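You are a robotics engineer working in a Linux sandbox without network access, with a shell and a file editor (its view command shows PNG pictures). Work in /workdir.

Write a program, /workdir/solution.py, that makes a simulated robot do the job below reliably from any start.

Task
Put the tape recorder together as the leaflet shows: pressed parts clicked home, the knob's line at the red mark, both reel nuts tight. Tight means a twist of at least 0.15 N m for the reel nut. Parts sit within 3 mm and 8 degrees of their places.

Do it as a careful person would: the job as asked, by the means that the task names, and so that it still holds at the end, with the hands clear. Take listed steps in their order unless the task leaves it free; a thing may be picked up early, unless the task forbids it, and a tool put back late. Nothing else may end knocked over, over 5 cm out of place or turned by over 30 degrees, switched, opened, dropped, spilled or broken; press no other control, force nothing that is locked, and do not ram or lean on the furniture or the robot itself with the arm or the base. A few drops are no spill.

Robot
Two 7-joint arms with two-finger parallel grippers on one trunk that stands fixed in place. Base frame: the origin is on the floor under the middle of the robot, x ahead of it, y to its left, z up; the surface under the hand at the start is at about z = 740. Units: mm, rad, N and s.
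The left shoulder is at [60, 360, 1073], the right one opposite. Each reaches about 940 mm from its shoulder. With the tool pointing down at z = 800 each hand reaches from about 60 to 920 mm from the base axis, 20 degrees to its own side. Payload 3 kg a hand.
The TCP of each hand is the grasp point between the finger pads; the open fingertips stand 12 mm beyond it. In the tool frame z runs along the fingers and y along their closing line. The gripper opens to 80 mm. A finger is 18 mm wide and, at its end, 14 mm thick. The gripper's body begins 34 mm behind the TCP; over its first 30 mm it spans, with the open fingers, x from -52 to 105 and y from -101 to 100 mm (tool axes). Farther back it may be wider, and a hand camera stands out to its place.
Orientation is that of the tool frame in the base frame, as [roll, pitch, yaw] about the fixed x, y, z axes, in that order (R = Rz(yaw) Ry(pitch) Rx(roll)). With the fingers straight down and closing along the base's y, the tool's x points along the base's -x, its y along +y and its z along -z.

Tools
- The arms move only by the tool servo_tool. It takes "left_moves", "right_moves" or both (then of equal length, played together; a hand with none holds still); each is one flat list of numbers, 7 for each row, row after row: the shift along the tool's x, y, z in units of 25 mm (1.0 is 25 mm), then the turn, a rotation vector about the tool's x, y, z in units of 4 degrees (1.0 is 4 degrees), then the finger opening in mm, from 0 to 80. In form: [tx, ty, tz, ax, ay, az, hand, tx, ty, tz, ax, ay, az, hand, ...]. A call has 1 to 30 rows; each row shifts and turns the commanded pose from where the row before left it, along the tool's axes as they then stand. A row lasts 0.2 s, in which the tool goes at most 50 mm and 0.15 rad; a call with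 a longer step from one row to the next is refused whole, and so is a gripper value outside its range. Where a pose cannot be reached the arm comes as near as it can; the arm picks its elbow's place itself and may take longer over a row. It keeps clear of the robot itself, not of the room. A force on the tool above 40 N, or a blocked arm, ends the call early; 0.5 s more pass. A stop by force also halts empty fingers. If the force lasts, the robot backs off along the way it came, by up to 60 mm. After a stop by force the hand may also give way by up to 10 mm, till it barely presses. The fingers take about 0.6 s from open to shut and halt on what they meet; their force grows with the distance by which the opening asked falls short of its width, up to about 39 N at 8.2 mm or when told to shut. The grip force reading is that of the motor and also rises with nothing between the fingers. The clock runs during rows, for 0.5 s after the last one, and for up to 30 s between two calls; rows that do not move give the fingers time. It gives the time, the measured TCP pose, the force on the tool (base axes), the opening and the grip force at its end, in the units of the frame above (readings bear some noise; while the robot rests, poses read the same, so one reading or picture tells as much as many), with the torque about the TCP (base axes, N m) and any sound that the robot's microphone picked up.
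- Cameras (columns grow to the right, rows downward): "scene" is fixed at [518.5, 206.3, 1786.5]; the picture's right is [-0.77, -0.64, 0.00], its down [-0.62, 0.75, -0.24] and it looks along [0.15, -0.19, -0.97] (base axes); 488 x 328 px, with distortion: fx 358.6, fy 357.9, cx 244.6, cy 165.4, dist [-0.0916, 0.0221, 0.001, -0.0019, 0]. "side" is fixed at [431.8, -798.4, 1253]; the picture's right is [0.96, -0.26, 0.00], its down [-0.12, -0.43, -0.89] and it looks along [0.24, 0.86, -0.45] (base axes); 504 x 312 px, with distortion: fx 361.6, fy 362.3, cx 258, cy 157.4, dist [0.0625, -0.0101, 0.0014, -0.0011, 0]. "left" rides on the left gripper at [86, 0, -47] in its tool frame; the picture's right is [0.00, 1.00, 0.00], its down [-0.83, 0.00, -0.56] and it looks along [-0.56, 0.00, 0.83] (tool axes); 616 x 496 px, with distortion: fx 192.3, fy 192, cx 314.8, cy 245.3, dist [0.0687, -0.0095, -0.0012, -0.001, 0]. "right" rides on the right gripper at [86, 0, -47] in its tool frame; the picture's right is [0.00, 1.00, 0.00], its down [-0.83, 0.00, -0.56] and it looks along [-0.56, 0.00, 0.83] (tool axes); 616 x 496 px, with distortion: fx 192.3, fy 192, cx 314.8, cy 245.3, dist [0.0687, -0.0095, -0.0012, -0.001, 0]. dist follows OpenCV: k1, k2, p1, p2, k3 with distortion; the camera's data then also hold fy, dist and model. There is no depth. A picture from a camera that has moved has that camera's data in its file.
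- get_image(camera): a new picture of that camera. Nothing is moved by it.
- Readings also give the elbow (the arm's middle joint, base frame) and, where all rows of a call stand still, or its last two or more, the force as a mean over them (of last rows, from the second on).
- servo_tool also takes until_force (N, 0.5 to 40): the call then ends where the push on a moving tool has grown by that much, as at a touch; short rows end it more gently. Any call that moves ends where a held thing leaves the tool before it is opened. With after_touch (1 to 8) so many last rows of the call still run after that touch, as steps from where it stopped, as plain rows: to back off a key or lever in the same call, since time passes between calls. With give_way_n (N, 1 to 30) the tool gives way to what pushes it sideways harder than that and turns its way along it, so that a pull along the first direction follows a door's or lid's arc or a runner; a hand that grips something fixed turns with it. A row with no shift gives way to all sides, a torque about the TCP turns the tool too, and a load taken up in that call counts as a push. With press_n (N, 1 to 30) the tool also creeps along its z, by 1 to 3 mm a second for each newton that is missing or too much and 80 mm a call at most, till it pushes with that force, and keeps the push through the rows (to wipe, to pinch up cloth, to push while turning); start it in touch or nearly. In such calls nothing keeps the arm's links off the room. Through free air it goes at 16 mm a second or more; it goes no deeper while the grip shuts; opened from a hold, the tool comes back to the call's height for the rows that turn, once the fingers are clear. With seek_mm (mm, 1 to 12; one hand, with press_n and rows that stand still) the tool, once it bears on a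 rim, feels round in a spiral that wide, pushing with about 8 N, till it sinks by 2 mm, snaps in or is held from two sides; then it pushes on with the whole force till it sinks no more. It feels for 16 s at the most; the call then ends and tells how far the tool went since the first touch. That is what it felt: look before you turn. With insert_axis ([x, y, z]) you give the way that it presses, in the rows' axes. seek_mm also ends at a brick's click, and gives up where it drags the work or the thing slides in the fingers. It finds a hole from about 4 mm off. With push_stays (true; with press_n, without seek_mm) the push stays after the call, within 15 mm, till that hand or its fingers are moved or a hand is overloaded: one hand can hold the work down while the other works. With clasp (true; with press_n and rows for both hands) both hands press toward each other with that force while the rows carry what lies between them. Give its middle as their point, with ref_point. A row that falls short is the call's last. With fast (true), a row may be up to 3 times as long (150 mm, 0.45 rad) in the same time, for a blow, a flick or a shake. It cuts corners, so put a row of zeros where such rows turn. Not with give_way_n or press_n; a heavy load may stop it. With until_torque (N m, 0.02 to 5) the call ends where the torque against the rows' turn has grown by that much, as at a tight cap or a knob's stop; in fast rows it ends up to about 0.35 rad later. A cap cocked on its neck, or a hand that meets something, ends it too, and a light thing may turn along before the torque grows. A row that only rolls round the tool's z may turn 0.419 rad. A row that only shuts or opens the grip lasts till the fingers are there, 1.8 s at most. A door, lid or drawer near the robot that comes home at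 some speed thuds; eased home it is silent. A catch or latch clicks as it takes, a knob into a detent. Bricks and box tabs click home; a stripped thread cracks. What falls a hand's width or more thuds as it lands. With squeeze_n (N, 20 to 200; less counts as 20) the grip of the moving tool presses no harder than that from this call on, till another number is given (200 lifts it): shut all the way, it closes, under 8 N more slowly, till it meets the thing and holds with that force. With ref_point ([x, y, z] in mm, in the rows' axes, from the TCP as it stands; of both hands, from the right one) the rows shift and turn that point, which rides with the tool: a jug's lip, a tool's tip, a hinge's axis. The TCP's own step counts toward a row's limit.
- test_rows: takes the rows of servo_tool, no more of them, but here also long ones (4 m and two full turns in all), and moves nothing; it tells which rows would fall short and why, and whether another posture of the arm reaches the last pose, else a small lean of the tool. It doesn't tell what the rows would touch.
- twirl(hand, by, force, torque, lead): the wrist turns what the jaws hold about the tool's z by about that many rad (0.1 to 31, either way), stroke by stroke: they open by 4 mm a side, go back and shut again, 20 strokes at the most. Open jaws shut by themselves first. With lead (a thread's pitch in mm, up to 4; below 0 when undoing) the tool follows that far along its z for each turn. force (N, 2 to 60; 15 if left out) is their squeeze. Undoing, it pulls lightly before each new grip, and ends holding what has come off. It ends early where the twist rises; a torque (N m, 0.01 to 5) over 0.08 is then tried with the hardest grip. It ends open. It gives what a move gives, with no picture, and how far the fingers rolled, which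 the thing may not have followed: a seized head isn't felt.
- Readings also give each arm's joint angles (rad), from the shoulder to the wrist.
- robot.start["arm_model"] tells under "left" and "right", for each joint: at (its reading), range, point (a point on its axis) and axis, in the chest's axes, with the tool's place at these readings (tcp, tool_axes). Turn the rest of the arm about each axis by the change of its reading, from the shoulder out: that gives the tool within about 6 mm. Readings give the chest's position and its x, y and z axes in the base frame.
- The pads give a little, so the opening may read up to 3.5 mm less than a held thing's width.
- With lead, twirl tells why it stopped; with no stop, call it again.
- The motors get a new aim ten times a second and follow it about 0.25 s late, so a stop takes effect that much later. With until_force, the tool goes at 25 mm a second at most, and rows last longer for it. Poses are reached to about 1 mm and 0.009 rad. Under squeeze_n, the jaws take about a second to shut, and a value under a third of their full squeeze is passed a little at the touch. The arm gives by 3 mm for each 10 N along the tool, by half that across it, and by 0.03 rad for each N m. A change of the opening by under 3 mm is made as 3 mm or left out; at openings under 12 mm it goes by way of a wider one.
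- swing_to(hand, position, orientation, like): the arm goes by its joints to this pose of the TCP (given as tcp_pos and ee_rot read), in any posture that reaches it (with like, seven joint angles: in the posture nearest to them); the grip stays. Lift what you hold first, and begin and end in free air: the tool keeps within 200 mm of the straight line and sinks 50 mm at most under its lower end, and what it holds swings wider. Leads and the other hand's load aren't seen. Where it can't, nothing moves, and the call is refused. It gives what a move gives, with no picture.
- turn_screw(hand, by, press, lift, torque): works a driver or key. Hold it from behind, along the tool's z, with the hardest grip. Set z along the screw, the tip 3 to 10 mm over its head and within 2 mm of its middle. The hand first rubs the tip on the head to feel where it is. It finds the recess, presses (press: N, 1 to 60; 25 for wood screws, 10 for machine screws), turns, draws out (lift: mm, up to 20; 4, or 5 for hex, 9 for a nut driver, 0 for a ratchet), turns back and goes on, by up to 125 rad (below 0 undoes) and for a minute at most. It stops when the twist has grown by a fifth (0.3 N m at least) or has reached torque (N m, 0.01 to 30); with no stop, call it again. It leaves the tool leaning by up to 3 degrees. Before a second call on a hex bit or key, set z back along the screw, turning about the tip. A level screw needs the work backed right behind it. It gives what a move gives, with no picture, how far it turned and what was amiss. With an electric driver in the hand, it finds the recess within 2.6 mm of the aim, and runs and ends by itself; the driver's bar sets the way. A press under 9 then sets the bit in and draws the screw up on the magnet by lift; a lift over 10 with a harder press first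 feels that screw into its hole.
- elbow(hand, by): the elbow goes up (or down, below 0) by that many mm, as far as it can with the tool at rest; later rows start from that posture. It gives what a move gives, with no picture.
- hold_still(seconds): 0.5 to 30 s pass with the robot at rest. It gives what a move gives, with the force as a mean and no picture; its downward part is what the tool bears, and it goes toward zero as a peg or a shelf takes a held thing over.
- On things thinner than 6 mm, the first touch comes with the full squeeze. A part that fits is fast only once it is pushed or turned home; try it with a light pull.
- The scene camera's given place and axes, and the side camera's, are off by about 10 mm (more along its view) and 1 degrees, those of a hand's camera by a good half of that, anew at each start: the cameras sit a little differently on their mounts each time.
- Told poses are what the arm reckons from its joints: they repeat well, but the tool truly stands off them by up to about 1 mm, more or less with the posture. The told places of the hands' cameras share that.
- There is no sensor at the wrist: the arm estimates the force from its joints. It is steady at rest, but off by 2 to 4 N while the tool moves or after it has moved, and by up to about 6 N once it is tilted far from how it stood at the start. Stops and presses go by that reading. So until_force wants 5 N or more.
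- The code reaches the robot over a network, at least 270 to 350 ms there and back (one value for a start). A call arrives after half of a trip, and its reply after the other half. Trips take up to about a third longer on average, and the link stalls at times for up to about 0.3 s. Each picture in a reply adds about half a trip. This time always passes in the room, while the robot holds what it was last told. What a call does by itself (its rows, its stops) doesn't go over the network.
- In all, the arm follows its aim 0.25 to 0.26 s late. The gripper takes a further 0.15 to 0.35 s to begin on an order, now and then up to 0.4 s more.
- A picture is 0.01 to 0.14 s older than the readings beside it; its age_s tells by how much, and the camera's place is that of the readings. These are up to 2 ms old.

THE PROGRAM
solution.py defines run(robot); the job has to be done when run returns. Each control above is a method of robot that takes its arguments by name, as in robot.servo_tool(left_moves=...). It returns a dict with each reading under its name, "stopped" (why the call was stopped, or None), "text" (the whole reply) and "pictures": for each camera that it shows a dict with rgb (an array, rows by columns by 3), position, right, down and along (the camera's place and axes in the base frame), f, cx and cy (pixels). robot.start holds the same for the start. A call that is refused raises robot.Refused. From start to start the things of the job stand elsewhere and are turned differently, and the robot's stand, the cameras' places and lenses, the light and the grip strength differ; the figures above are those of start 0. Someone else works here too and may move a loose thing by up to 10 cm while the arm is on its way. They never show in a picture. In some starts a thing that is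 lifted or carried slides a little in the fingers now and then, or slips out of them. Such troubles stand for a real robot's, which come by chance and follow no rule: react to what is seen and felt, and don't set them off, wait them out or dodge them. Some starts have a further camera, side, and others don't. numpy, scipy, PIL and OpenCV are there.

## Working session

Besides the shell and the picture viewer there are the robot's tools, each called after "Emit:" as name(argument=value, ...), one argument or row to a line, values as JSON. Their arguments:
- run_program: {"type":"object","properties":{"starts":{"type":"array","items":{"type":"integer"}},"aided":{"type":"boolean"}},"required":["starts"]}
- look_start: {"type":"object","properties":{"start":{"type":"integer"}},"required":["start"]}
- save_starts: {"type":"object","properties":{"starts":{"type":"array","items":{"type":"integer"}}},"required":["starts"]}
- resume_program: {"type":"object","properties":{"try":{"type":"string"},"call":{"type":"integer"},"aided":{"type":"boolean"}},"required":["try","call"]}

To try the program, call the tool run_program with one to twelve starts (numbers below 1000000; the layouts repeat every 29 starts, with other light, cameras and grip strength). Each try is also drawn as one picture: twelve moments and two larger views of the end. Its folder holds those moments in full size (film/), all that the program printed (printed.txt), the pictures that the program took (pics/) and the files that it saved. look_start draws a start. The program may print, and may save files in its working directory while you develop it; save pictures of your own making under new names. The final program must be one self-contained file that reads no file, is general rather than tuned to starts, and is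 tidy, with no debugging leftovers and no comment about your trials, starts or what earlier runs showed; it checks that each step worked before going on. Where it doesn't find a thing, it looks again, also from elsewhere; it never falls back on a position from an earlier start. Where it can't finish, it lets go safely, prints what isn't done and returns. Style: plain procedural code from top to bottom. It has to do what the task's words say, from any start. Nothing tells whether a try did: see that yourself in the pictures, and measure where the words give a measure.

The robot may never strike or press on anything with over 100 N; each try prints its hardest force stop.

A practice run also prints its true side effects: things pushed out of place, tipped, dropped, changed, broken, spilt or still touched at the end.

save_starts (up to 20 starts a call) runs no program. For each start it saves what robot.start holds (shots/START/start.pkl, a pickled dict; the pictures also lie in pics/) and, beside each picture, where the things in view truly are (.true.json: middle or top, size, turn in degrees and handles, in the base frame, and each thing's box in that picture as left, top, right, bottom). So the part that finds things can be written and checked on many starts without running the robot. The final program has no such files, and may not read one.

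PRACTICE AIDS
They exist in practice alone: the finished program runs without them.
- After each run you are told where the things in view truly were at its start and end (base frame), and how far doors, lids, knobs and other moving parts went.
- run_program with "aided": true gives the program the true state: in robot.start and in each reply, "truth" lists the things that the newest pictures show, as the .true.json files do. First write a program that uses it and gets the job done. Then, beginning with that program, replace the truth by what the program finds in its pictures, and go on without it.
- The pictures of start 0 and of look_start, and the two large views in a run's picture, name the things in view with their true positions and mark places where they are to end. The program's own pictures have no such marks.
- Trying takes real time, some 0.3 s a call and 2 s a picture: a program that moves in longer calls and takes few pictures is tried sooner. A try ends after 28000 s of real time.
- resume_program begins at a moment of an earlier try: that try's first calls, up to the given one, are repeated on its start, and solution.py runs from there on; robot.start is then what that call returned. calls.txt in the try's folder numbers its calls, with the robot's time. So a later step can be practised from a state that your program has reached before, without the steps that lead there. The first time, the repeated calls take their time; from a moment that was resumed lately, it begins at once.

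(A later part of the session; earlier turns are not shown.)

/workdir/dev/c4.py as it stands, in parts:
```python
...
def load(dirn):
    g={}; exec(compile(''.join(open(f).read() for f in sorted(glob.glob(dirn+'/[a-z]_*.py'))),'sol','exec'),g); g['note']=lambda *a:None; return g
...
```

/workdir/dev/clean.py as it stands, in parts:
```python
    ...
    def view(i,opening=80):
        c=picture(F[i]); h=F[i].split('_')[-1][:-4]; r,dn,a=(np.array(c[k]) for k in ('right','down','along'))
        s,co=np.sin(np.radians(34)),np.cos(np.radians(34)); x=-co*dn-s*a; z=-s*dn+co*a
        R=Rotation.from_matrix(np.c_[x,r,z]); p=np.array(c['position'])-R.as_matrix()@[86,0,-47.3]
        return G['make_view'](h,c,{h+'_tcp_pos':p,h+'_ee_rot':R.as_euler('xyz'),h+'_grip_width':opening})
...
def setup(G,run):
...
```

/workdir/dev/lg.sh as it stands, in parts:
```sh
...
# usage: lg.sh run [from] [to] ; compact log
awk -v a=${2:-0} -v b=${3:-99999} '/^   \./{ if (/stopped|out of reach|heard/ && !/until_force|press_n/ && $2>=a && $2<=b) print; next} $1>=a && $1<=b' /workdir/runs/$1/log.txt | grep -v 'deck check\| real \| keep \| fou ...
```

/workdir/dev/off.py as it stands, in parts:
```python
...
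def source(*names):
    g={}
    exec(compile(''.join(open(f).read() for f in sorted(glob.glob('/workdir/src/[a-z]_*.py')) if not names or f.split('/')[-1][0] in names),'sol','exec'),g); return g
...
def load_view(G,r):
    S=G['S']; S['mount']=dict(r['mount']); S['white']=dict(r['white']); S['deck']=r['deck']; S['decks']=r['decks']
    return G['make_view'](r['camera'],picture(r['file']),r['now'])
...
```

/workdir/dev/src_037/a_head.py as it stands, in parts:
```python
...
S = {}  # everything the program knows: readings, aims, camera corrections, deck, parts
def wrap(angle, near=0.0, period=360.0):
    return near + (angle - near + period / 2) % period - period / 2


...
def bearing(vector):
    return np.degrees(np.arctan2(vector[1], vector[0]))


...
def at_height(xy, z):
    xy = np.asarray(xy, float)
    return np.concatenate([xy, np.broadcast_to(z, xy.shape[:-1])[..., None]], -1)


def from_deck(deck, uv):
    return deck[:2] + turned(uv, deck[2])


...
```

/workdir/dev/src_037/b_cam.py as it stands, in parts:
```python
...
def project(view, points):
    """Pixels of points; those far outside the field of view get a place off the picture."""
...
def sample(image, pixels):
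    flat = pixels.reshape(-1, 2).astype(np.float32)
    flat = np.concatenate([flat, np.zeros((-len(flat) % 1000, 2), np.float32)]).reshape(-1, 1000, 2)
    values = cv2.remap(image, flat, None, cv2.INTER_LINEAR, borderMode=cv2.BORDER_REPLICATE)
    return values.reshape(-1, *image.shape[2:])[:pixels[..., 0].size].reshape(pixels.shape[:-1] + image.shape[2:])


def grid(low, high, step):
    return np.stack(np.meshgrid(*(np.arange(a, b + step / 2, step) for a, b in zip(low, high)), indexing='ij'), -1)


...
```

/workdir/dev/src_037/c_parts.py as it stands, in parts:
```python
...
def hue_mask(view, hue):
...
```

View /workdir/dev/m.png

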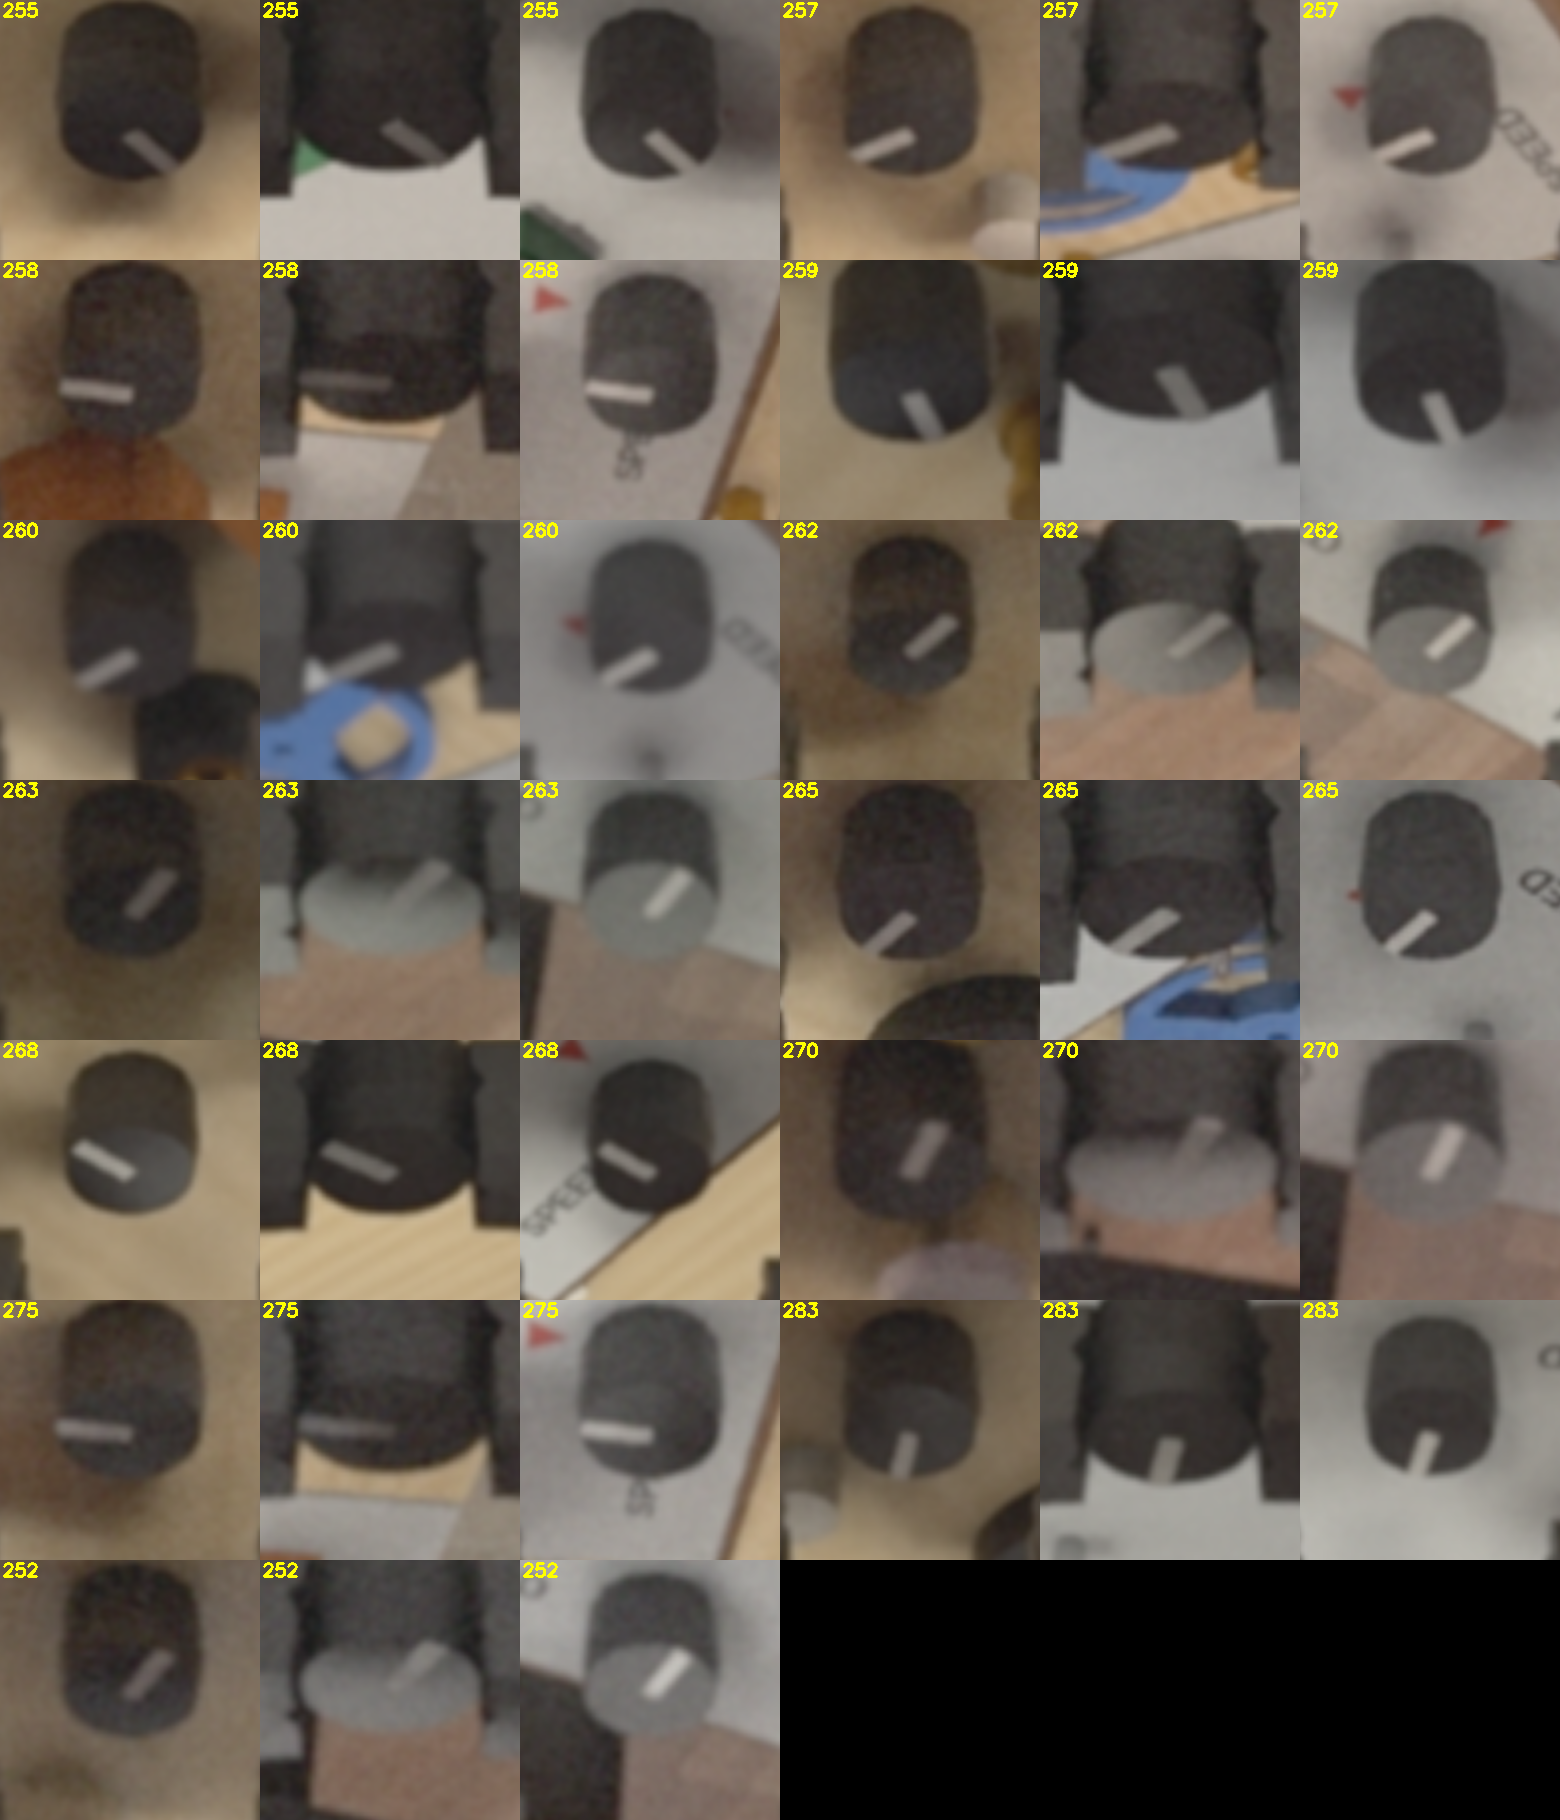

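```bash
cd /workdir/dev; cat k3.py; grep -h "knob slip\|true up speed\|confirm speed" ../runs/0{29,3}*/log.txt | sed 's/np.float[0-9]*//g' | cut -c1-110 | head -90; python - <<'EOF'
import pickle
k=pickle.load(open('knob.pkl','rb')); print(type(k),len(k)); 
EOF
```

```text
from off import *
import multiprocessing as mp, os
cv2.setNumThreads(1)
G=source(*'abcdef'); S=G['S']; G['note']=lambda *a:None
globals().update({k:v for k,v in G.items() if not k.startswith('__')})
def job(e):
    d,t,mode,r,tr=e; v=load_view(G,r); true=tr['yaw']+90
    if mode=='in hand': floor=v['tcp'][2]-13.4; c=v['tcp'][:2]
    else:
        floor=tr['centre'][2]-8; floor=740 if abs(floor-740)<2 else 813.5
        c=fit_outline('speed knob',[v],np.r_[tr['centre'][:2],0],floor,(6,3,2))[0][:2]
    if not in_sight(v,at_height(c,floor+16)): return None
    t0=time.time(); a=line_heading([v],c,floor)
    return mode=='in hand',wrap(true-(bearing(v['tool'][:,1])-90)),wrap(a-true),time.time()-t0
def survey(d):
    R=run_views(G,d)
    if len(R)<14: return None
    V=[load_view(G,r) for r in R[:12]]; load_view(G,R[13]); tr=[x for r in R[:12] for x in r['truth'] or [] if x['name']=='speed knob']
    if not tr or not S['white']: return None
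    tr=tr[-1]; pose,sup=fit_upright('speed knob',V,np.r_[tr['centre'][:2],0],740)
    return round(float(wrap(pose[2]-tr['yaw']-90)),1)
if __name__=='__main__':
    D=pickle.load(open('knob.pkl','rb'))
    with mp.Pool(2) as P: O=P.map(job,D); Q=P.map(survey,[d for d in sorted(glob.glob('/workdir/runs/02[5-9]_*')) if os.path.exists(d+'/views.pkl')])
    names=[e[:3] for e,o in zip(D,O) if o]; O=np.array([o for o in O if o])
    for h in (1,0):
        for lo,hi in ((0,.5),(.5,.87),(.87,1.1)):
            m=(O[:,0]==h)&(abs(np.sin(np.radians(O[:,1])))>=lo)&(abs(np.sin(np.radians(O[:,1])))<hi)
            print('in hand' if h else 'confirm',lo,m.sum(),'rms %.1f max %.1f'%(np.sqrt((O[m,2]**2).mean()),abs(O[m,2]).max()),O[m,3].max())
    for i in np.argsort(-abs(O[:,2]))[:6]: print(names[i],O[i])
    print(Q)
190 confirm speed knob 0.94 [-0.1 -0.7] 1.0 TRUTH err [-0.5 -1.4] -0.5 tilt 0 z 748.0
208 confirm speed knob 0.82 [-0.5  0.3] -4.0 TRUTH err [-0.5 -1.2] -4.0 tilt 0 z 748.0
454 confirm speed knob 0.93 [0.1 1.4] 9.0 TRUTH err [-0.4  0.2] 5.0 tilt 0 z 748.0
486 confirm speed knob 0.95 [-0.   0.4] -0.4 TRUTH err [-0.5  0.7] 4.5 tilt 0 z 822.0
486 true up speed knob -0.4 TRUTH err [-0.5  0.7] 4.5 tilt 0 z 822.0
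145 confirm speed knob 0.9 [1.8 0.7] 0.0 TRUTH err [ 1.5 -1.2] 0.5 tilt 0 z 748.0
164 confirm speed knob 1.0 [ 0.1 -0.1] 1.5 TRUTH err [0.1 0.9] 2.5 tilt 0 z 748.0
464 confirm speed knob 0.88 [ 0.  -1.8] -2.5 TRUTH err [ 0.1 -0.9] 0.0 tilt 0 z 748.0
495 confirm speed knob 0.96 [ 0.5 -0.9] 0.3 TRUTH err [ 0.8 -2. ] -1.0 tilt 0 z 822.0
495 true up speed knob 0.4 TRUTH err [ 0.8 -2. ] -1.0 tilt 0 z 822.0
286 confirm speed knob 0.9 [-0.4 -0.3] -0.5 TRUTH err [ 0.4 -0.1] -0.5 tilt 0 z 748.0
304 confirm speed knob 0.96 [ 0.1 -0.9] -0.5 TRUTH err [ 0.1 -0.6] -1.5 tilt 0 z 748.0
514 confirm speed knob 0.93 [0.3 0.2] 0.5 TRUTH err [ 0.4 -0.3] -1.0 tilt 0 z 748.0
546 confirm speed knob 0.96 [0.2 0.5] 0.4 TRUTH err [0.7 0.6] -1.0 tilt 0 z 822.0
546 true up speed knob 0.3 TRUTH err [0.7 0.6] -1.0 tilt 0 z 822.0
138 confirm speed knob 1.0 [-0.7 -1.2] 8.0 TRUTH err [ 0.3 -1.4] -1.0 tilt 0 z 748.0
158 confirm speed knob 0.94 [-0.4 -0. ] 1.0 TRUTH err [-0.4  0.4] 0.0 tilt 0 z 748.0
521 confirm speed knob 0.98 [-0.2 -1.1] -0.5 TRUTH err [-0.6 -0.7] -0.5 tilt 0 z 748.0
549 confirm speed knob 0.99 [-0.6 -1.2] -2.7 TRUTH err [-0.2 -1.1] -3.0 tilt 0 z 822.0
549 true up speed knob -2.6 TRUTH err [-0.2 -1.1] -3.0 tilt 0 z 822.0
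111 confirm speed knob 0.86 [-0.9  0.7] 3.0 TRUTH err [-0.3  0.2] 1.5 tilt 0 z 748.0
129 confirm speed knob 0.66 [ 1.3 -0. ] -3.0 TRUTH err [0.3 0.3] -2.0 tilt 0 z 748.0
379 confirm speed knob 0.66 [0.6 0.2] 0.5 TRUTH err [0.9 0.5] -1.5 tilt 0 z 748.0
409 confirm speed knob 0.99 [ 0.3 -0.3] 1.9 TRUTH err [ 0.8 -0.1] 0.5 tilt 0 z 822.0
409 true up speed knob 1.9 TRUTH err [ 0.8 -0.1] 0.5 tilt 0 z 822.0
242 confirm speed knob 0.99 [-0.6  0.7] 0.0 TRUTH err [-0.2  0.5] -1.0 tilt 0 z 748.0
260 confirm speed knob 0.99 [-0.6  0.8] 1.0 TRUTH err [-0.6  0.3] 0.0 tilt 0 z 748.0
459 confirm speed knob 0.96 [0.6 0.1] -1.5 TRUTH err [-0.   0.4] -1.5 tilt 0 z 748.0
492 confirm speed knob 1.0 [-0.4 -0.2] 5.8 TRUTH err [-0.9  0.1] 1.0 tilt 0 z 822.0
492 true up speed knob 5.9 TRUTH err [-0.9  0.1] 1.0 tilt 0 z 822.0
508 confirm speed knob 0.97 [0.3 0.7] 5.4 TRUTH err [-0.6  0.8] 0.5 tilt 0 z 822.0
508 true up speed knob 5.4 TRUTH err [-0.6  0.8] 0.5 tilt 0 z 822.0
520 confirm speed knob 0.96 [-0.2  0.1] 3.9 TRUTH err [-0.8  0.9] -1.0 tilt 0 z 822.0
520 true up speed knob 3.9 TRUTH err [-0.8  0.9] -1.0 tilt 0 z 822.0
535 confirm speed knob 0.97 [0.  0.1] 6.4 TRUTH err [-0.8  1. ] 1.5 tilt 0 z 822.0
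535 true up speed knob 6.4 TRUTH err [-0.8  1. ] 1.5 tilt 0 z 822.0
176 confirm speed knob 0.92 [-1.2  0.8] -0.5 TRUTH err [-1. -0.] 1.0 tilt 0 z 748.0
196 confirm speed knob 0.89 [-0.9 -1.2] -1.0 TRUTH err [-0.9 -1.7] 0.0 tilt 0 z 748.0
548 confirm speed knob 0.89 [0.4 1.3] 0.0 TRUTH err [-0.5 -0.4] 0.0 tilt 0 z 748.0
576 confirm speed knob 0.94 [-0.2  0.8] -1.4 TRUTH err [-0.3  0.2] 1.0 tilt 0 z 822.0
576 true up speed knob -1.5 TRUTH err [-0.3  0.2] 1.0 tilt 0 z 822.0
461 confirm speed knob 0.96 [-0.8 -0.7] -2.0 TRUTH err [-0.9  0.1] -0.5 tilt 0 z 748.0
513 confirm speed knob 0.79 [ 0.8 -0.2] 1.0 TRUTH err [-0.1 -0.1] 0.5 tilt 0 z 748.0
548 confirm speed knob 0.99 [-0.5 -0. ] 0.9 TRUTH err [-1.3 -0.2] 1.0 tilt 0 z 822.0
548 true up speed knob 1.0 TRUTH err [-1.3 -0.2] 1.0 tilt 0 z 822.0
243 confirm speed knob 0.97 [-1.6  0.2] 0.5 TRUTH err [-0.9 -0.3] 0.5 tilt 0 z 748.0
263 confirm speed knob 0.85 [-0. -1.] 0.5 TRUTH err [-1.  -1.4] 1.5 tilt 0 z 748.0
486 confirm speed knob 0.99 [0.7 1.2] -2.5 TRUTH err [-0.3 -0.2] -1.0 tilt 0 z 748.0
516 confirm speed knob 0.95 [0.  0.1] 0.1 TRUTH err [-0.7 -0.1] -1.0 tilt 0 z 822.0
516 true up speed knob 0.1 TRUTH err [-0.7 -0.1] -1.0 tilt 0 z 822.0
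504 confirm speed knob 0.95 [-0.4 -0.5] 0.5 TRUTH err [-0.  -0.6] -0.5 tilt 0 z 748.0
530 confirm speed knob 0.99 [-0.2 -0.4] 1.7 TRUTH err [-0.2  0.1] 1.0 tilt 0 z 822.0
530 true up speed knob 1.8 TRUTH err [-0.2  0.1] 1.0 tilt 0 z 822.0
234 confirm speed knob 1.0 [-1.3 -0.7] 0.0 TRUTH err [-1.   0.1] 0.5 tilt 0 z 748.0
252 confirm speed knob 0.81 [-0.8  0.7] 0.0 TRUTH err [-0.8 -0.1] 1.0 tilt 0 z 748.0
482 confirm speed knob 0.85 [0.3 0. ] -0.5 TRUTH err [-0.5 -0.1] 0.5 tilt 0 z 748.0
514 confirm speed knob 0.97 [-0.7 -0.1] 0.5 TRUTH err [-1.   0.5] 0.5 tilt 0 z 822.0
514 true up speed knob 0.6 TRUTH err [-1.   0.5] 0.5 tilt 0 z 822.0
186 confirm speed knob 0.94 [-1.4 -0.1] 0.5 TRUTH err [-0.7 -1.2] 1.0 tilt 0 z 748.0
202 confirm speed knob 0.73 [0.4 0.9] -1.0 TRUTH err [-0.6 -0.8] 0.0 tilt 0 z 748.0
428 confirm speed knob 0.68 [ 0.2 -0.4] 2.0 TRUTH err [-0.4 -1.2] 2.0 tilt 0 z 748.0
458 confirm speed knob 0.94 [0.4 0.7] 4.6 TRUTH err [0.7 0.5] 1.5 tilt 0 z 822.0
458 true up speed knob 4.4 TRUTH err [0.7 0.5] 1.5 tilt 0 z 822.0
473 confirm speed knob 0.96 [-0.1 -0.8] 3.9 TRUTH err [ 0.6 -0.3] 1.0 tilt 0 z 822.0
473 true up speed knob 3.9 TRUTH err [ 0.6 -0.3] 1.0 tilt 0 z 822.0
485 confirm speed knob 0.94 [-0.3  0.1] 2.9 TRUTH err [ 0.3 -0.2] 0.0 tilt 0 z 822.0
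485 true up speed knob 2.9 TRUTH err [ 0.3 -0.2] 0.0 tilt 0 z 822.0
141 confirm speed knob 0.96 [-0.4 -0.5] -1.2 TRUTH err [-0.6 -1.3] -0.8 tilt 0 z 748.0
159 confirm speed knob 0.96 [-0.1 -0.3] 0.5 TRUTH err [-0.1 -1.5] 0.5 tilt 0 z 748.0
372 confirm speed knob 0.97 [0.1 1.7] 1.0 TRUTH err [-0.   0.2] 1.4 tilt 0 z 748.0
386 knob slip 0.3 TRUTH err [ 0.2 -0.5] 1.8 tilt 0 z 846.0
404 confirm speed knob 0.91 [-0.4 -1.1] -0.9 TRUTH err [-0.5 -0.9] 0.7 tilt 0 z 822.0
404 true up speed knob -1.0 TRUTH err [-0.5 -0.9] 0.7 tilt 0 z 822.0
305 confirm speed knob 0.93 [-0.6 -0.2] -1.5 TRUTH err [ 0.3 -0.1] 0.1 tilt 0 z 748.0
324 confirm speed knob 0.93 [-0.9 -0.8] -0.3 TRUTH err [ 0.1 -0.5] -0.3 tilt 0 z 748.0
429 confirm speed knob 0.94 [0.6 1.2] 0.1 TRUTH err [0.7 0.7] -0.2 tilt 0 z 748.0
441 knob slip -0.7 TRUTH err [0.4 0.7] -1.1 tilt 0 z 846.0
458 confirm speed knob 0.97 [0.7 0.2] -0.7 TRUTH err [0.  0.4] -1.1 tilt 0 z 822.0
458 true up speed knob -0.7 TRUTH err [0.  0.4] -1.1 tilt 0 z 822.0
109 confirm speed knob 0.85 [-0.8  0.5] 4.4 TRUTH err [-0.6  0.1] 0.2 tilt 0 z 748.0
125 confirm speed knob 0.93 [0.3 0.4] 0.2 TRUTH err [-0.7 -1.1] -0.8 tilt 0 z 748.0
431 confirm speed knob 0.97 [0.6 0.4] -0.0 TRUTH err [-0.1 -0.7] -0.8 tilt 0 z 748.0
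442 knob slip -0.3 TRUTH err [-0.6 -0.2] -1.0 tilt 0 z 847.0
461 confirm speed knob 0.99 [0.1 0.1] 1.3 TRUTH err [-0.3 -0.3] 0.6 tilt 0 z 822.0
461 true up speed knob 1.3 TRUTH err [-0.3 -0.3] 0.6 tilt 0 z 822.0
206 confirm speed knob 0.99 [-0.9  0.3] 0.5 TRUTH err [-0.4  0.1] -0.3 tilt 0 z 748.0
225 confirm speed knob 1.0 [-0.1 -0. ] -0.8 TRUTH err [-1.1  0.2] -0.8 tilt 0 z 748.0
437 confirm speed knob 1.0 [ 0.4 -0. ] -1.6 TRUTH err [-0.6  0.2] -2.5 tilt 0 z 748.0
449 knob slip 2.7 TRUTH err [-0.7  0.4] 0.6 tilt 0 z 847.0
463 confirm speed knob 0.99 [-0.4  0.5] -0.5 TRUTH err [-0.1  0.2] -1.6 tilt 0 z 822.0
<class 'list'> 263
```

```bash
cd /workdir/dev; cat > c7.py <<'EOF'
"""collects knob views with a reference heading"""
from clean import *
from multiprocessing import Pool
def pack(G,v,c,floor,true,mode,name):
    return dict(v={k:x for k,x in v.items() if k not in('hues','cream','dark')},mount=dict(G['S']['mount']),white=dict(G['S']['white']),c=c,floor=floor,true=true,mode=mode,name=name)
def crop(e): e['v']['rgb']=e['v']['rgb'].astype(np.float16); return e
def job(run):
    G=source(); view,F=setup(G,run); S=G['S']
    xy=G['from_deck'](S['deck'],G['KNOB_SHAFT']); out=[]
    for i in [i for i in range(12,len(F)) if np.linalg.norm(view(i)['tcp'][:2]-xy)<8 and 845<view(i)['tcp'][2]<857]:
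        a,b=view(i-1,33),view(i,21); yaw=lambda v:G['bearing'](v['tool'][:,1])-90
        p,s=G['fit_outline']('speed knob',[a],np.r_[a['tcp'][:2],0],740,(6,3,2)); la=G['line_heading']([a],p[:2],740)
        out.append(crop(pack(G,b,b['tcp'][:2],b['tcp'][2]-13.2,la-yaw(a)+yaw(b),'held',run+'/%d'%i)))
    return out
def old(e):
    G=source(); d,t,mode,r,tr=e; v=load_view(G,r)
    if mode=='in hand': floor=v['tcp'][2]-13.2; c=v['tcp'][:2]
    else:
        floor=740 if abs(tr['centre'][2]-748)<2 else 813.5; c=G['fit_outline']('speed knob',[v],np.r_[tr['centre'][:2],0],floor,(6,3,2))[0][:2]
    return crop(pack(G,v,c,floor,tr['yaw']+90,mode,d[-12:]+'/%d'%t)) if G['in_sight'](v,np.r_[c,floor+16]) else None
if __name__=='__main__':
    with Pool(2) as p:
        A=sum(p.map(job,[d.split('/')[-1] for d in sorted(glob.glob('/workdir/runs/03[478]_*')+glob.glob('/workdir/runs/028_*'))]),[])
        B=[e for e in p.map(old,pickle.load(open('knob.pkl','rb'))) if e]
    pickle.dump(A+B,open('tmp/knob2.pkl','wb')); print(len(A),len(B))
EOF
OMP_NUM_THREADS=1 python c7.py
cat > c8.py <<'EOF'
from off import *
from multiprocessing import Pool
cv2.setNumThreads(1)
G=source(); S=G['S']; globals().update({k:v for k,v in G.items() if not k.startswith('__')})
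def variant(view,centre,floor,mode):
    z=floor+16; shade=np.exp(-hue_mask(view,'dark')); info={}
    def pixels_of(pose,points): return project(view,at_height(from_deck(pose,points),z))
    def misses(x,pixels,gloss):
        corners=pixels_of(x,[(0,-1.2),(11,-1.2),(11,1.2),(0,1.2)])
        normals=(np.roll(corners,-1,0)-corners)[:,::-1]*[1,-1]
        depths=((pixels[:,None]-corners)*normals).sum(-1)/np.linalg.norm(normals,axis=1)
        bar=np.prod(1+np.tanh(depths*np.sign(depths.mean())/x[3]),1)[:,None]/16; seen=sample(shade,pixels)
        basis=np.c_[bar,gloss] if mode<1 else np.c_[bar*gloss[:,:2],gloss] if mode in(1,3) else np.c_[bar*gloss[:,:2],(1-bar)*gloss]
        co=np.linalg.lstsq(basis,seen,rcond=None)[0]; left=basis@co-seen
        plain=gloss@np.linalg.lstsq(gloss,seen,rcond=None)[0]-seen
        info['clear']=plain.std()/left.std(); info['share']=plain.std()/seen.std()
        return np.r_[left/(seen.std() if mode<3 else plain.std()),(x-start)*[0.3,0.3,0.02,1]]
    strips=grid((2,-2.2),(8.5,2.2),0.55)[:,[0,4,8]]
    poses=[np.r_[centre+shift,angle] for shift in grid((-1.5,-1.5),(1.5,1.5),0.75).reshape(-1,2) for angle in range(0,360,5)]
    shades=sample(shade,project(view,at_height([from_deck(pose,strips) for pose in poses],z)))
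    x=start=np.r_[poses[np.percentile(shades[...,1]-shades[...,::2].max(-1),25,axis=1).argmax()],1.8]
    local=grid((-3,-4),(9,4),0.4).reshape(-1,2); local=local[np.linalg.norm(local,axis=1)<8.7]
    gloss=np.c_[np.ones(len(local)),local,local**2,local.prod(1)]
    for _ in range(2): x=least_squares(misses,x,x_scale=[1,1,5,1],args=(pixels_of(x,local),gloss)).x
    return x[2],info['clear'],info['share']
def job(e):
    S['mount'],S['white']=e['mount'],e['white']; v=dict(e['v']); v['rgb']=v['rgb'].astype(np.float32)
    R=[variant(v,e['c'],e['floor'],m) for m in range(4)]
    return [wrap(r[0]-e['true']) for r in R]+[R[0][1],R[0][2],wrap(e['true']-(bearing(v['tool'][:,1])-90))]
if __name__=='__main__':
    D=pickle.load(open('tmp/knob2.pkl','rb'))
    with Pool(2) as p: O=np.array(p.map(job,D))
    M=np.array([e['mode'] for e in D])
    for m in set(M):
        o=O[M==m,:4]; print(m,len(o),'rms',np.sqrt((np.clip(o,-10,10)**2).mean(0)),'max',abs(o).max(0))
    I=[i for i in np.argsort(O[:,4]) if M[i] in('held','in hand')]
    for i in I: print(D[i]['name'],M[i],O[i])
EOF
OMP_NUM_THREADS=1 python c8.py
```

```text
37 262
confirm 212 rms [0.95 0.95 0.97 0.95] max [3.11 3.15 3.22 3.15]
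in hand 50 rms [1.97 2.24 2.42 2.25] max [ 6.12 39.11 39.26 40.62]
held 37 rms [3.1  2.87 3.01 2.87] max [176.92 177.83 177.6  177.88]
037_start260/62 held [  82.85   81.23  133.67 -168.07    1.16    0.28  -60.95]
/026_start78/683 in hand [ -3.18  39.11  39.26  40.62   1.17   0.55 -97.98]
037_start259/51 held [176.92 177.83 177.6  177.88   1.29   0.41  20.64]
034_start252/67 held [  4.03   2.06   2.36   2.03   1.58   0.43 151.97]
038_start270/62 held [  1.73   3.44   5.28   3.4    1.73   0.52 159.62]
/027_start84/522 in hand [  1.58   1.11  -5.46   1.48   1.79   0.54 -18.6 ]
/025_start52/525 in hand [-2.28 -2.02 -2.46 -2.03  1.92  0.56 30.08]
s/024_start4/431 in hand [ 0.79  0.76  0.74  0.77  1.92  0.67 -1.01]
038_start263/45 held [  6.77   0.57   1.54   0.42   1.95   0.41 150.47]
027_start107/650 in hand [  6.12   2.52   3.23   2.45   1.99   0.47 159.71]
028_start212/64 held [ -0.31  -0.12   0.56  -0.08   2.01   0.36 169.97]
038_start275/57 held [  0.3    0.66   0.91   0.65   2.23   0.51 -98.1 ]
/026_start38/504 in hand [ -0.59  -1.03  -0.49  -1.01   2.24   0.33 171.  ]
028_start225/49 held [  0.5    0.52   0.64   0.52   2.35   0.68 -28.64]
029_start148/477 in hand [  1.54   1.48   1.6    1.47   2.43   0.61 -22.38]
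/025_start47/418 in hand [-1.79 -1.72 -1.82 -1.73  2.5   0.62 20.38]
028_start218/58 held [  1.91   1.87   2.     1.87   2.55   0.64 -30.23]
/026_start54/680 in hand [-0.58 -1.08 -1.1  -1.1   2.67  0.6  79.92]
037_start258/56 held [   1.65    1.66    2.28    1.67    2.68    0.51 -102.13]
/025_start43/480 in hand [ -3.59  -3.19  -2.89  -3.19   2.8    0.58 -99.22]
028_start205/104 held [  2.02   1.88   1.62   1.85   2.8    0.51 151.21]
034_start237/60 held [-3.55 -3.49 -3.77 -3.48  2.82  0.66 60.36]
/027_start76/461 in hand [-2.44 -2.38 -2.66 -2.38  3.03  0.64 51.28]
034_start233/53 held [  0.55   0.47   0.05   0.48   3.03   0.49 140.35]
034_start244/57 held [   0.79    0.65    0.77    0.65    3.06    0.64 -139.46]
/027_start59/397 in hand [  1.54   1.39   0.9    1.4    3.13   0.48 140.38]
/025_start45/511 in hand [  -1.85   -1.81   -1.7    -1.79    3.21    0.52 -100.38]
/026_start84/471 in hand [  -0.86   -0.96   -0.83   -0.94    3.31    0.6  -120.87]
/026_start42/405 in hand [ -2.9   -2.55  -2.44  -2.58   3.44   0.57 -97.78]
/027_start85/336 in hand [-2.46 -2.45 -2.56 -2.47  3.52  0.59 20.89]
/025_start49/442 in hand [  2.17   2.36   1.99   2.36   3.61   0.58 149.4 ]
037_start255/57 held [-2.44 -2.58 -2.66 -2.57  3.63  0.67 39.52]
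/025_start42/938 in hand [  0.07   0.13   0.12   0.12   3.65   0.66 -80.61]
/027_start72/489 in hand [   2.78    2.84    3.15    2.84    3.68    0.55 -100.19]
034_start240/55 held [-0.03 -0.1  -0.   -0.11  3.78  0.67 -0.78]
s/023_start8/598 in hand [-1.41 -1.43 -1.41 -1.42  3.85  0.65  1.81]
029_start168/500 in hand [-2.43 -2.49 -2.62 -2.48  3.9   0.66 38.5 ]
/026_start72/475 in hand [  1.95   1.95   2.23   1.95   3.95   0.52 -99.5 ]
029_start157/474 in hand [  -2.     -2.17   -2.52   -2.16    4.01    0.68 -126.41]
028_start216/57 held [  6.15   6.15   6.55   6.15   4.05   0.53 -98.9 ]
028_start227/57 held [ 1.12  1.09  1.18  1.08  4.08  0.63 -9.94]
028_start207/56 held [  0.63   0.62   0.56   0.62   4.08   0.61 -19.63]
028_start203/49 held [   0.8     0.72    0.09    0.7     4.12    0.6  -129.24]
029_start153/390 in hand [-0.76 -0.75 -0.66 -0.75  4.12  0.66 -8.4 ]
/027_start95/587 in hand [ -0.05  -0.04   0.03  -0.03   4.28   0.64 -10.6 ]
029_start161/560 in hand [  3.41   3.64   3.65   3.69   4.35   0.61 -52.68]
037_start262/49 held [  1.26   1.29   1.11   1.24   4.56   0.56 140.22]
037_start260/77 held [ -0.27  -0.27  -0.16  -0.19   4.61   0.53 -49.07]
/025_start57/442 in hand [  1.77   1.87   1.91   1.87   4.71   0.61 -61.  ]
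/025_start41/734 in hand [  -1.64   -1.71   -2.2    -1.71    4.91    0.61 -127.89]
/025_start40/577 in hand [-2.06 -2.13 -2.17 -2.11  4.94  0.6  82.59]
029_start146/469 in hand [ -0.03  -0.04   0.01  -0.05   5.05   0.59 -95.79]
028_start220/53 held [-1.5  -1.46 -1.48 -1.47  5.11  0.67 -7.69]
/027_start79/425 in hand [  -1.32   -1.3    -1.36   -1.3     5.17    0.68 -141.81]
s/024_start7/528 in hand [-1.32 -1.34 -1.54 -1.34  5.18  0.61 40.88]
034_start253/56 held [  -0.34   -0.46   -0.45   -0.47    5.24    0.63 -140.41]
034_start248/62 held [  0.42   0.44   0.8    0.44   5.26   0.53 -99.32]
034_start246/55 held [  -0.17   -0.14   -0.23   -0.13    5.29    0.65 -101.24]
/027_start61/471 in hand [  1.17   1.22   1.34   1.24   5.45   0.61 -41.48]
/026_start81/530 in hand [  1.88   1.85   1.65   1.85   5.48   0.59 139.61]
/027_start92/522 in hand [-1.82 -1.85 -1.88 -1.83  5.62  0.63 32.41]
034_start242/60 held [  -0.45   -0.45   -0.74   -0.46    5.68    0.65 -129.75]
029_start170/515 in hand [  -0.74   -0.75   -1.12   -0.76    5.7     0.66 -129.1 ]
037_start257/51 held [  2.37   2.37   2.39   2.38   5.71   0.58 -58.8 ]
/026_start70/514 in hand [  -1.23   -1.25   -1.35   -1.23    5.79    0.66 -139.92]
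/026_start76/568 in hand [-0.8  -0.81 -0.93 -0.82  5.83  0.66 19.92]
038_start268/63 held [   0.97    0.94    0.87    0.92    5.88    0.58 -130.33]
s/024_start0/404 in hand [   0.13    0.1    -0.28    0.11    5.95    0.67 -127.06]
/025_start55/450 in hand [  0.99   0.91   1.04   0.92   5.97   0.53 -89.9 ]
038_start283/65 held [  0.86   0.86   0.9    0.86   6.06   0.63 -10.42]
s/024_start6/427 in hand [  1.86   1.91   1.97   1.93   6.1    0.56 -69.9 ]
034_start235/57 held [  0.98   1.     1.03   1.     6.17   0.62 -31.83]
/026_start63/979 in hand [-1.87 -1.87 -2.   -1.88  6.2   0.66 32.72]
029_start165/528 in hand [  -2.16   -2.17   -2.3    -2.16    6.41    0.65 -139.09]
029_start152/534 in hand [-3.09 -3.09 -3.2  -3.07  6.55  0.64 89.73]
029_start173/440 in hand [  0.52   0.53   0.6    0.52   6.58   0.6  -65.79]
/027_start68/602 in hand [ -0.61  -0.53  -0.49  -0.52   6.63   0.63 110.47]
/027_start65/525 in hand [  -1.29   -1.31   -1.32   -1.32    6.68    0.71 -159.68]
029_start150/526 in hand [-1.32 -1.32 -1.38 -1.33  6.71  0.66 31.57]
034_start250/51 held [-0.93 -0.98 -1.03 -0.97  6.71  0.66 10.73]
028_start209/49 held [  0.63   0.67   0.72   0.7    6.75   0.53 -80.01]
038_start265/57 held [  0.42   0.42   0.5    0.42   6.91   0.65 -39.51]
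034_start239/64 held [   0.17    0.15    0.13    0.14    7.85    0.71 -169.66]
028_start214/63 held [  0.6    0.58   0.55   0.58   8.09   0.59 -89.39]
029_start171/494 in hand [ -1.07  -1.09  -1.1   -1.09   8.14   0.63 -90.3 ]
/026_start66/838 in hand [-0.1  -0.13 -0.13 -0.13  8.82  0.65  0.01]
028_start222/56 held [-2.13 -2.1  -2.06 -2.11 10.    0.62 96.92]
```

```bash
cd /workdir && cmp solution.py dev/solution_037.py && echo same && wc -l solution.py && ls runs | tail -30
```

```text
same
1770 solution.py
032_start157
033_start150
034_start233
034_start235
034_start237
034_start239
034_start240
034_start242
034_start244
034_start246
034_start248
034_start250
034_start252
034_start253
035_start246
036_start233
036_start239
036_start246
037_start255
037_start257
037_start258
037_start259
037_start260
037_start262
038_start263
038_start265
038_start268
038_start270
038_start275
038_start283
```

```bash
cd /workdir && grep -n "def read_held_knob" -A60 solution.py; grep -n "def line_heading" -A60 solution.py
```

```text
1539:def read_held_knob(part, hold, view):
1540-    """The knob can't be turned once it is home, so a small turn that it has taken in the fingers is allowed for before.
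1541-    Tells whether to go on: after a large turn it is set down and taken anew."""
1542-    hand = hold['hand']
1543-    slip = wrap(line_heading([view], tcp(hand)[:2], bottom_of(hold) + 0.5) + hold['turn'] - S['aim'][hand]['yaw'])
1544-    if abs(slip) > 8:
1545-        return 'misfits' in part
1546-    hold['turn'] -= 0.6 * slip  # this slanted view is about as sure as the grip
1547-    return True
1548-
1549-
1550-def aim_at_site(site, hold):
1551-    """Brings the held part right over its site."""
1552-    hand, deck = hold['hand'], S['decks'][hold['hand']]
1553-    angle = hold['end_heading'] + deck[2] - S['deck'][2]
1554-    place = at_height(from_deck(deck, site['uv']) + turned(hold['offset'], angle), site['entry'] + 4 + hold['rise'])
1555-    go(hand, at_height(place[:2], S['aim'][hand]['place'][2]), wrap(angle + hold['turn'], S['aim'][hand]['yaw']))
1556-    go(hand, place, step=4, until_force=12)
1557-    settle(hand, place[:2])
1558-
1559-
1560-def slide_on(site, hold):
1561-    """Lowers the part onto its site, feels for the hole if it bears on a rim, and presses it home if it clicks."""
1562-    hand, seat = hold['hand'], site['seat']
1563-    low = seat + (4.5 if site['click'] else 7)
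1564-    lower(hand, seat - 2 + hold['rise'], 6, 1.5)
1565-    clicked = 'snap' in S['now']['text']
1566-    if bottom_of(hold) > seat + 2:
1567-        clicked |= press(hand, 8)
1568-    if bottom_of(hold) > low and not clicked and is_held(hold):
1569-        clicked = press(hand, 9, seek_mm=5)
1570-    for force in (14, 20, 26, 30, 30) if site['click'] else ():
1571-        if not clicked and is_held(hold) and (bottom_of(hold) < low or force < 25):
1572-            clicked = press(hand, force)
1573-    return is_held(hold) and (clicked if site['click'] else bottom_of(hold) < low)
1574-
1575-
1576-def thread_reel(site, hold):
1577-    """A reel held by its rim tips over under a push, so it feels for its spindle with light touches, most likely places first."""
1578-    hand = hold['hand']
1579-    middle, z = tcp(hand)[:2], S['aim'][hand]['place'][2]
1580-    offsets = 1.7 * grid((-2, -2), (2, 2), 1).reshape(-1, 2) @ [[1, 0], [0.5, 0.87]]
1581-    for offset in sorted(offsets, key=lambda o: np.hypot(*(o * [1, 1.4])))[:19]:
1582-        xy = middle + turned(offset, S['aim'][hand]['yaw'])
1583-        go(hand, at_height(xy, z))
1584-        settle(hand, xy)
1585-        lower(hand, site['seat'] - 1 + hold['rise'], 6, 1.5)
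1586-        if bottom_of(hold) < site['entry'] - 7 or not is_held(hold):
1587-            lower(hand, site['seat'] - 1 + hold['rise'], 6, 1.5)
1588-            return is_held(hold)
1589-        go(hand, at_height(S['aim'][hand]['place'][:2], z), step=4)
1590-    return False
1591-
1592-
1593-def tighten(hand, site, rolled=0):
1594-    """Twirls the held nut till it stops at the torque with all its turns made; tells whether it is tight."""
1595-    place, early, S['held'] = tcp(hand), 0, None
1596-    lowest = site['seat'] + GRIP_RISE + 3.5  # fingertips that touched the reel would turn it
1597-    for _ in range(12):
1598-        yaw = middle_yaw(hand, place) + np.clip(S['aim'][hand]['yaw'] - middle_yaw(hand, place), -110, 110)
1599-        if rolled:
454:def line_heading(views, centre, floor):
455-    """The heading of the pale line on the knob's top: a blurred bar is fitted to it on the gloss round it."""
456-    z = floor + KINDS['speed knob'][4]
457-    views = [v for v in views if in_sight(v, at_height(centre, z))]
458-    view = min(views, key=lambda v: np.linalg.norm(v['told'] - at_height(centre, z)))
459-    shade = np.exp(-hue_mask(view, 'dark'))
460-
461-    def pixels_of(pose, points):
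462-        return project(view, at_height(from_deck(pose, points), z))
463-
464-    def misses(x, pixels, gloss):
465-        corners = pixels_of(x, [(0, -1.2), (11, -1.2), (11, 1.2), (0, 1.2)])
466-        normals = (np.roll(corners, -1, 0) - corners)[:, ::-1] * [1, -1]
467-        depths = ((pixels[:, None] - corners) * normals).sum(-1) / np.linalg.norm(normals, axis=1)
468-        basis, seen = np.c_[np.prod(1 + np.tanh(depths * np.sign(depths.mean()) / x[3]), 1), gloss], sample(shade, pixels)
469-        left = basis @ np.linalg.lstsq(basis, seen, rcond=None)[0] - seen
470-        return np.r_[left / seen.std(), (x - start) * [0.3, 0.3, 0.02, 1]]
471-
472-    strips = grid((2, -2.2), (8.5, 2.2), 0.55)[:, [0, 4, 8]]
473-    poses = [np.r_[centre + shift, angle] for shift in grid((-1.5, -1.5), (1.5, 1.5), 0.75).reshape(-1, 2) for angle in range(0, 360, 5)]
474-    shades = sample(shade, project(view, at_height([from_deck(pose, strips) for pose in poses], z)))
475-    x = start = np.r_[poses[np.percentile(shades[..., 1] - shades[..., ::2].max(-1), 25, axis=1).argmax()], 1.8]
476-    local = grid((-3, -4), (9, 4), 0.4).reshape(-1, 2)
477-    local = local[np.linalg.norm(local, axis=1) < 8.7]
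478-    gloss = np.c_[np.ones(len(local)), local, local ** 2, local.prod(1)]
479-    for _ in range(2):
480-        x = least_squares(misses, x, x_scale=[1, 1, 5, 1], args=(pixels_of(x, local), gloss)).x
481-    return x[2]
482-
483-
484-def read_heading(kind, views, pose, floor):
485-    """The heading of a reel's spoke, of the knob's line, or of the block's length with its heads on the right."""
486-    if kind in REELS:
487-        return spoke_heading(kind, views, pose[:2], floor)
488-    if kind == 'speed knob':
489-        return line_heading(views, pose[:2], floor)
490-    if kind == 'head block':
491-        spots = pose[:2] + turned(grid((-20, -10), (20, 10), 2)[:, [0, -1]], pose[2])
492-        maps = survey_maps(views, spots, [floor + KINDS[kind][4] - 3], {'plain', 'dark'})
493-        chrome = maps['plain'].mean(0) + 3 * maps['dark'].std(0)
494-        return pose[2] + (180 if chrome[1] > chrome[0] else 0)
495-    return pose[2]
496-
497-
498-def is_taken(kind, xy, others, floor):
499-    """Whether a part of this kind at these places would stand inside one of the others."""
500-    return np.any([np.linalg.norm(xy - other['pose'][:2], axis=-1) < (KINDS[kind][3] + KINDS[other['kind']][3]) / 2 - 4
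501-                   for other in others if other['floor'] + KINDS[other['kind']][4] > floor + 1], 0)
502-
503-
504-def likely_places(kind, views, low, high, others, floor, number):
505-    """Where a part of this kind shows best within a rectangle and clear of the others, as (score, rough pose)."""
506-    _, _, length, width, _ = KINDS[kind]
507-    cells = grid(np.asarray(low) - length / 2 - 8, np.asarray(high) + length / 2 + 8, 2.0)
508-    score, headings = match_kind(kind, views, cells, floor)
509-    score *= ((cells >= low) & (cells <= high)).all(-1) & ((deck_gap(S['deck'], cells) < 0) == (floor >= DECK_Z))
510-    score *= ~is_taken(kind, cells, others, floor)
511-    places = []
512-    while len(places) < number and score.max() > 0.1:
513-        at = np.unravel_index(score.argmax(), score.shape)
514-        places.append((float(score[at]), np.r_[cells[at], headings[at]]))
```

```bash
cd /workdir && ls runs/038_start263 runs/038_start263/film | head -50; for r in runs/037_* runs/038_*; do echo "== $r"; cat $r/printed.txt; done; echo; grep -n -i -E "truth|pickle|open\(|imwrite|\.save\(|debug|trial|start [0-9]|earlier run|TODO|aided" solution.py; head -30 solution.py
```

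```text
runs/038_start263:
calls.txt
film
film.png
pics
printed.txt
solution.py

runs/038_start263/film:
00_0s.png
01_59s.png
02_87s.png
03_132s.png
04_195s.png
05_272s.png
06_340s.png
07_477s.png
08_665s.png
09_945s.png
10_1057s.png
11_1192s.png
== runs/037_start255
The tape recorder is put together.
== runs/037_start257
The tape recorder is put together.
== runs/037_start258
The tape recorder is put together.
== runs/037_start259
The tape recorder is put together.
== runs/037_start260
The pinch roller has slipped out of the fingers; it is looked for.
The speed knob did not go on; it is put back for another try.
The tape recorder is put together.
== runs/037_start262
The tape recorder is put together.
== runs/038_start263
The tape recorder is put together.
== runs/038_start265
The tape recorder is put together.
== runs/038_start268
The tape recorder is put together.
== runs/038_start270
The tape recorder is put together.
== runs/038_start275
The tape recorder is put together.
== runs/038_start283
The head cover has slipped out of the fingers; it is looked for.
The head cover has slipped out of the fingers; it is looked for.
The reel nut did not go on; it is put back for another try.
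The tape recorder is put together.

"""Assembles the tape recorder. Lengths are in mm and angles in degrees unless a name says otherwise."""
import cv2
import numpy as np
from scipy import ndimage
from scipy.optimize import least_squares
from scipy.spatial import cKDTree
from scipy.spatial.transform import Rotation

HANDS = ('left', 'right')
SIDE = {'left': 1, 'right': -1}
TABLE_Z = 740.0
DECK_Z = 812.0

# The deck's frame: u runs to the right as seen from its front, v to its back.
CASE = np.array([145.0, 110.0])
PLATE = np.array([140.0, 105.0])
SPINDLES = ((-72, 42), (72, 42))
GUIDE_POSTS = ((-118, -50), (118, -50))
PINCH_POST = (58, -74)
CAPSTAN = (58, -55)
BRASS_PINS = ((-28, -55), (4, -55))
BLOCK_SITE = (-12, -53.6)
COVER_SITE = (-12, -58.2)
KNOB_SHAFT = (-78, -84)
RED_MARK = (-78, -66.6)

S = {}  # everything the program knows: readings, aims, camera corrections, deck, parts


def wrap(angle, near=0.0, period=360.0):
```

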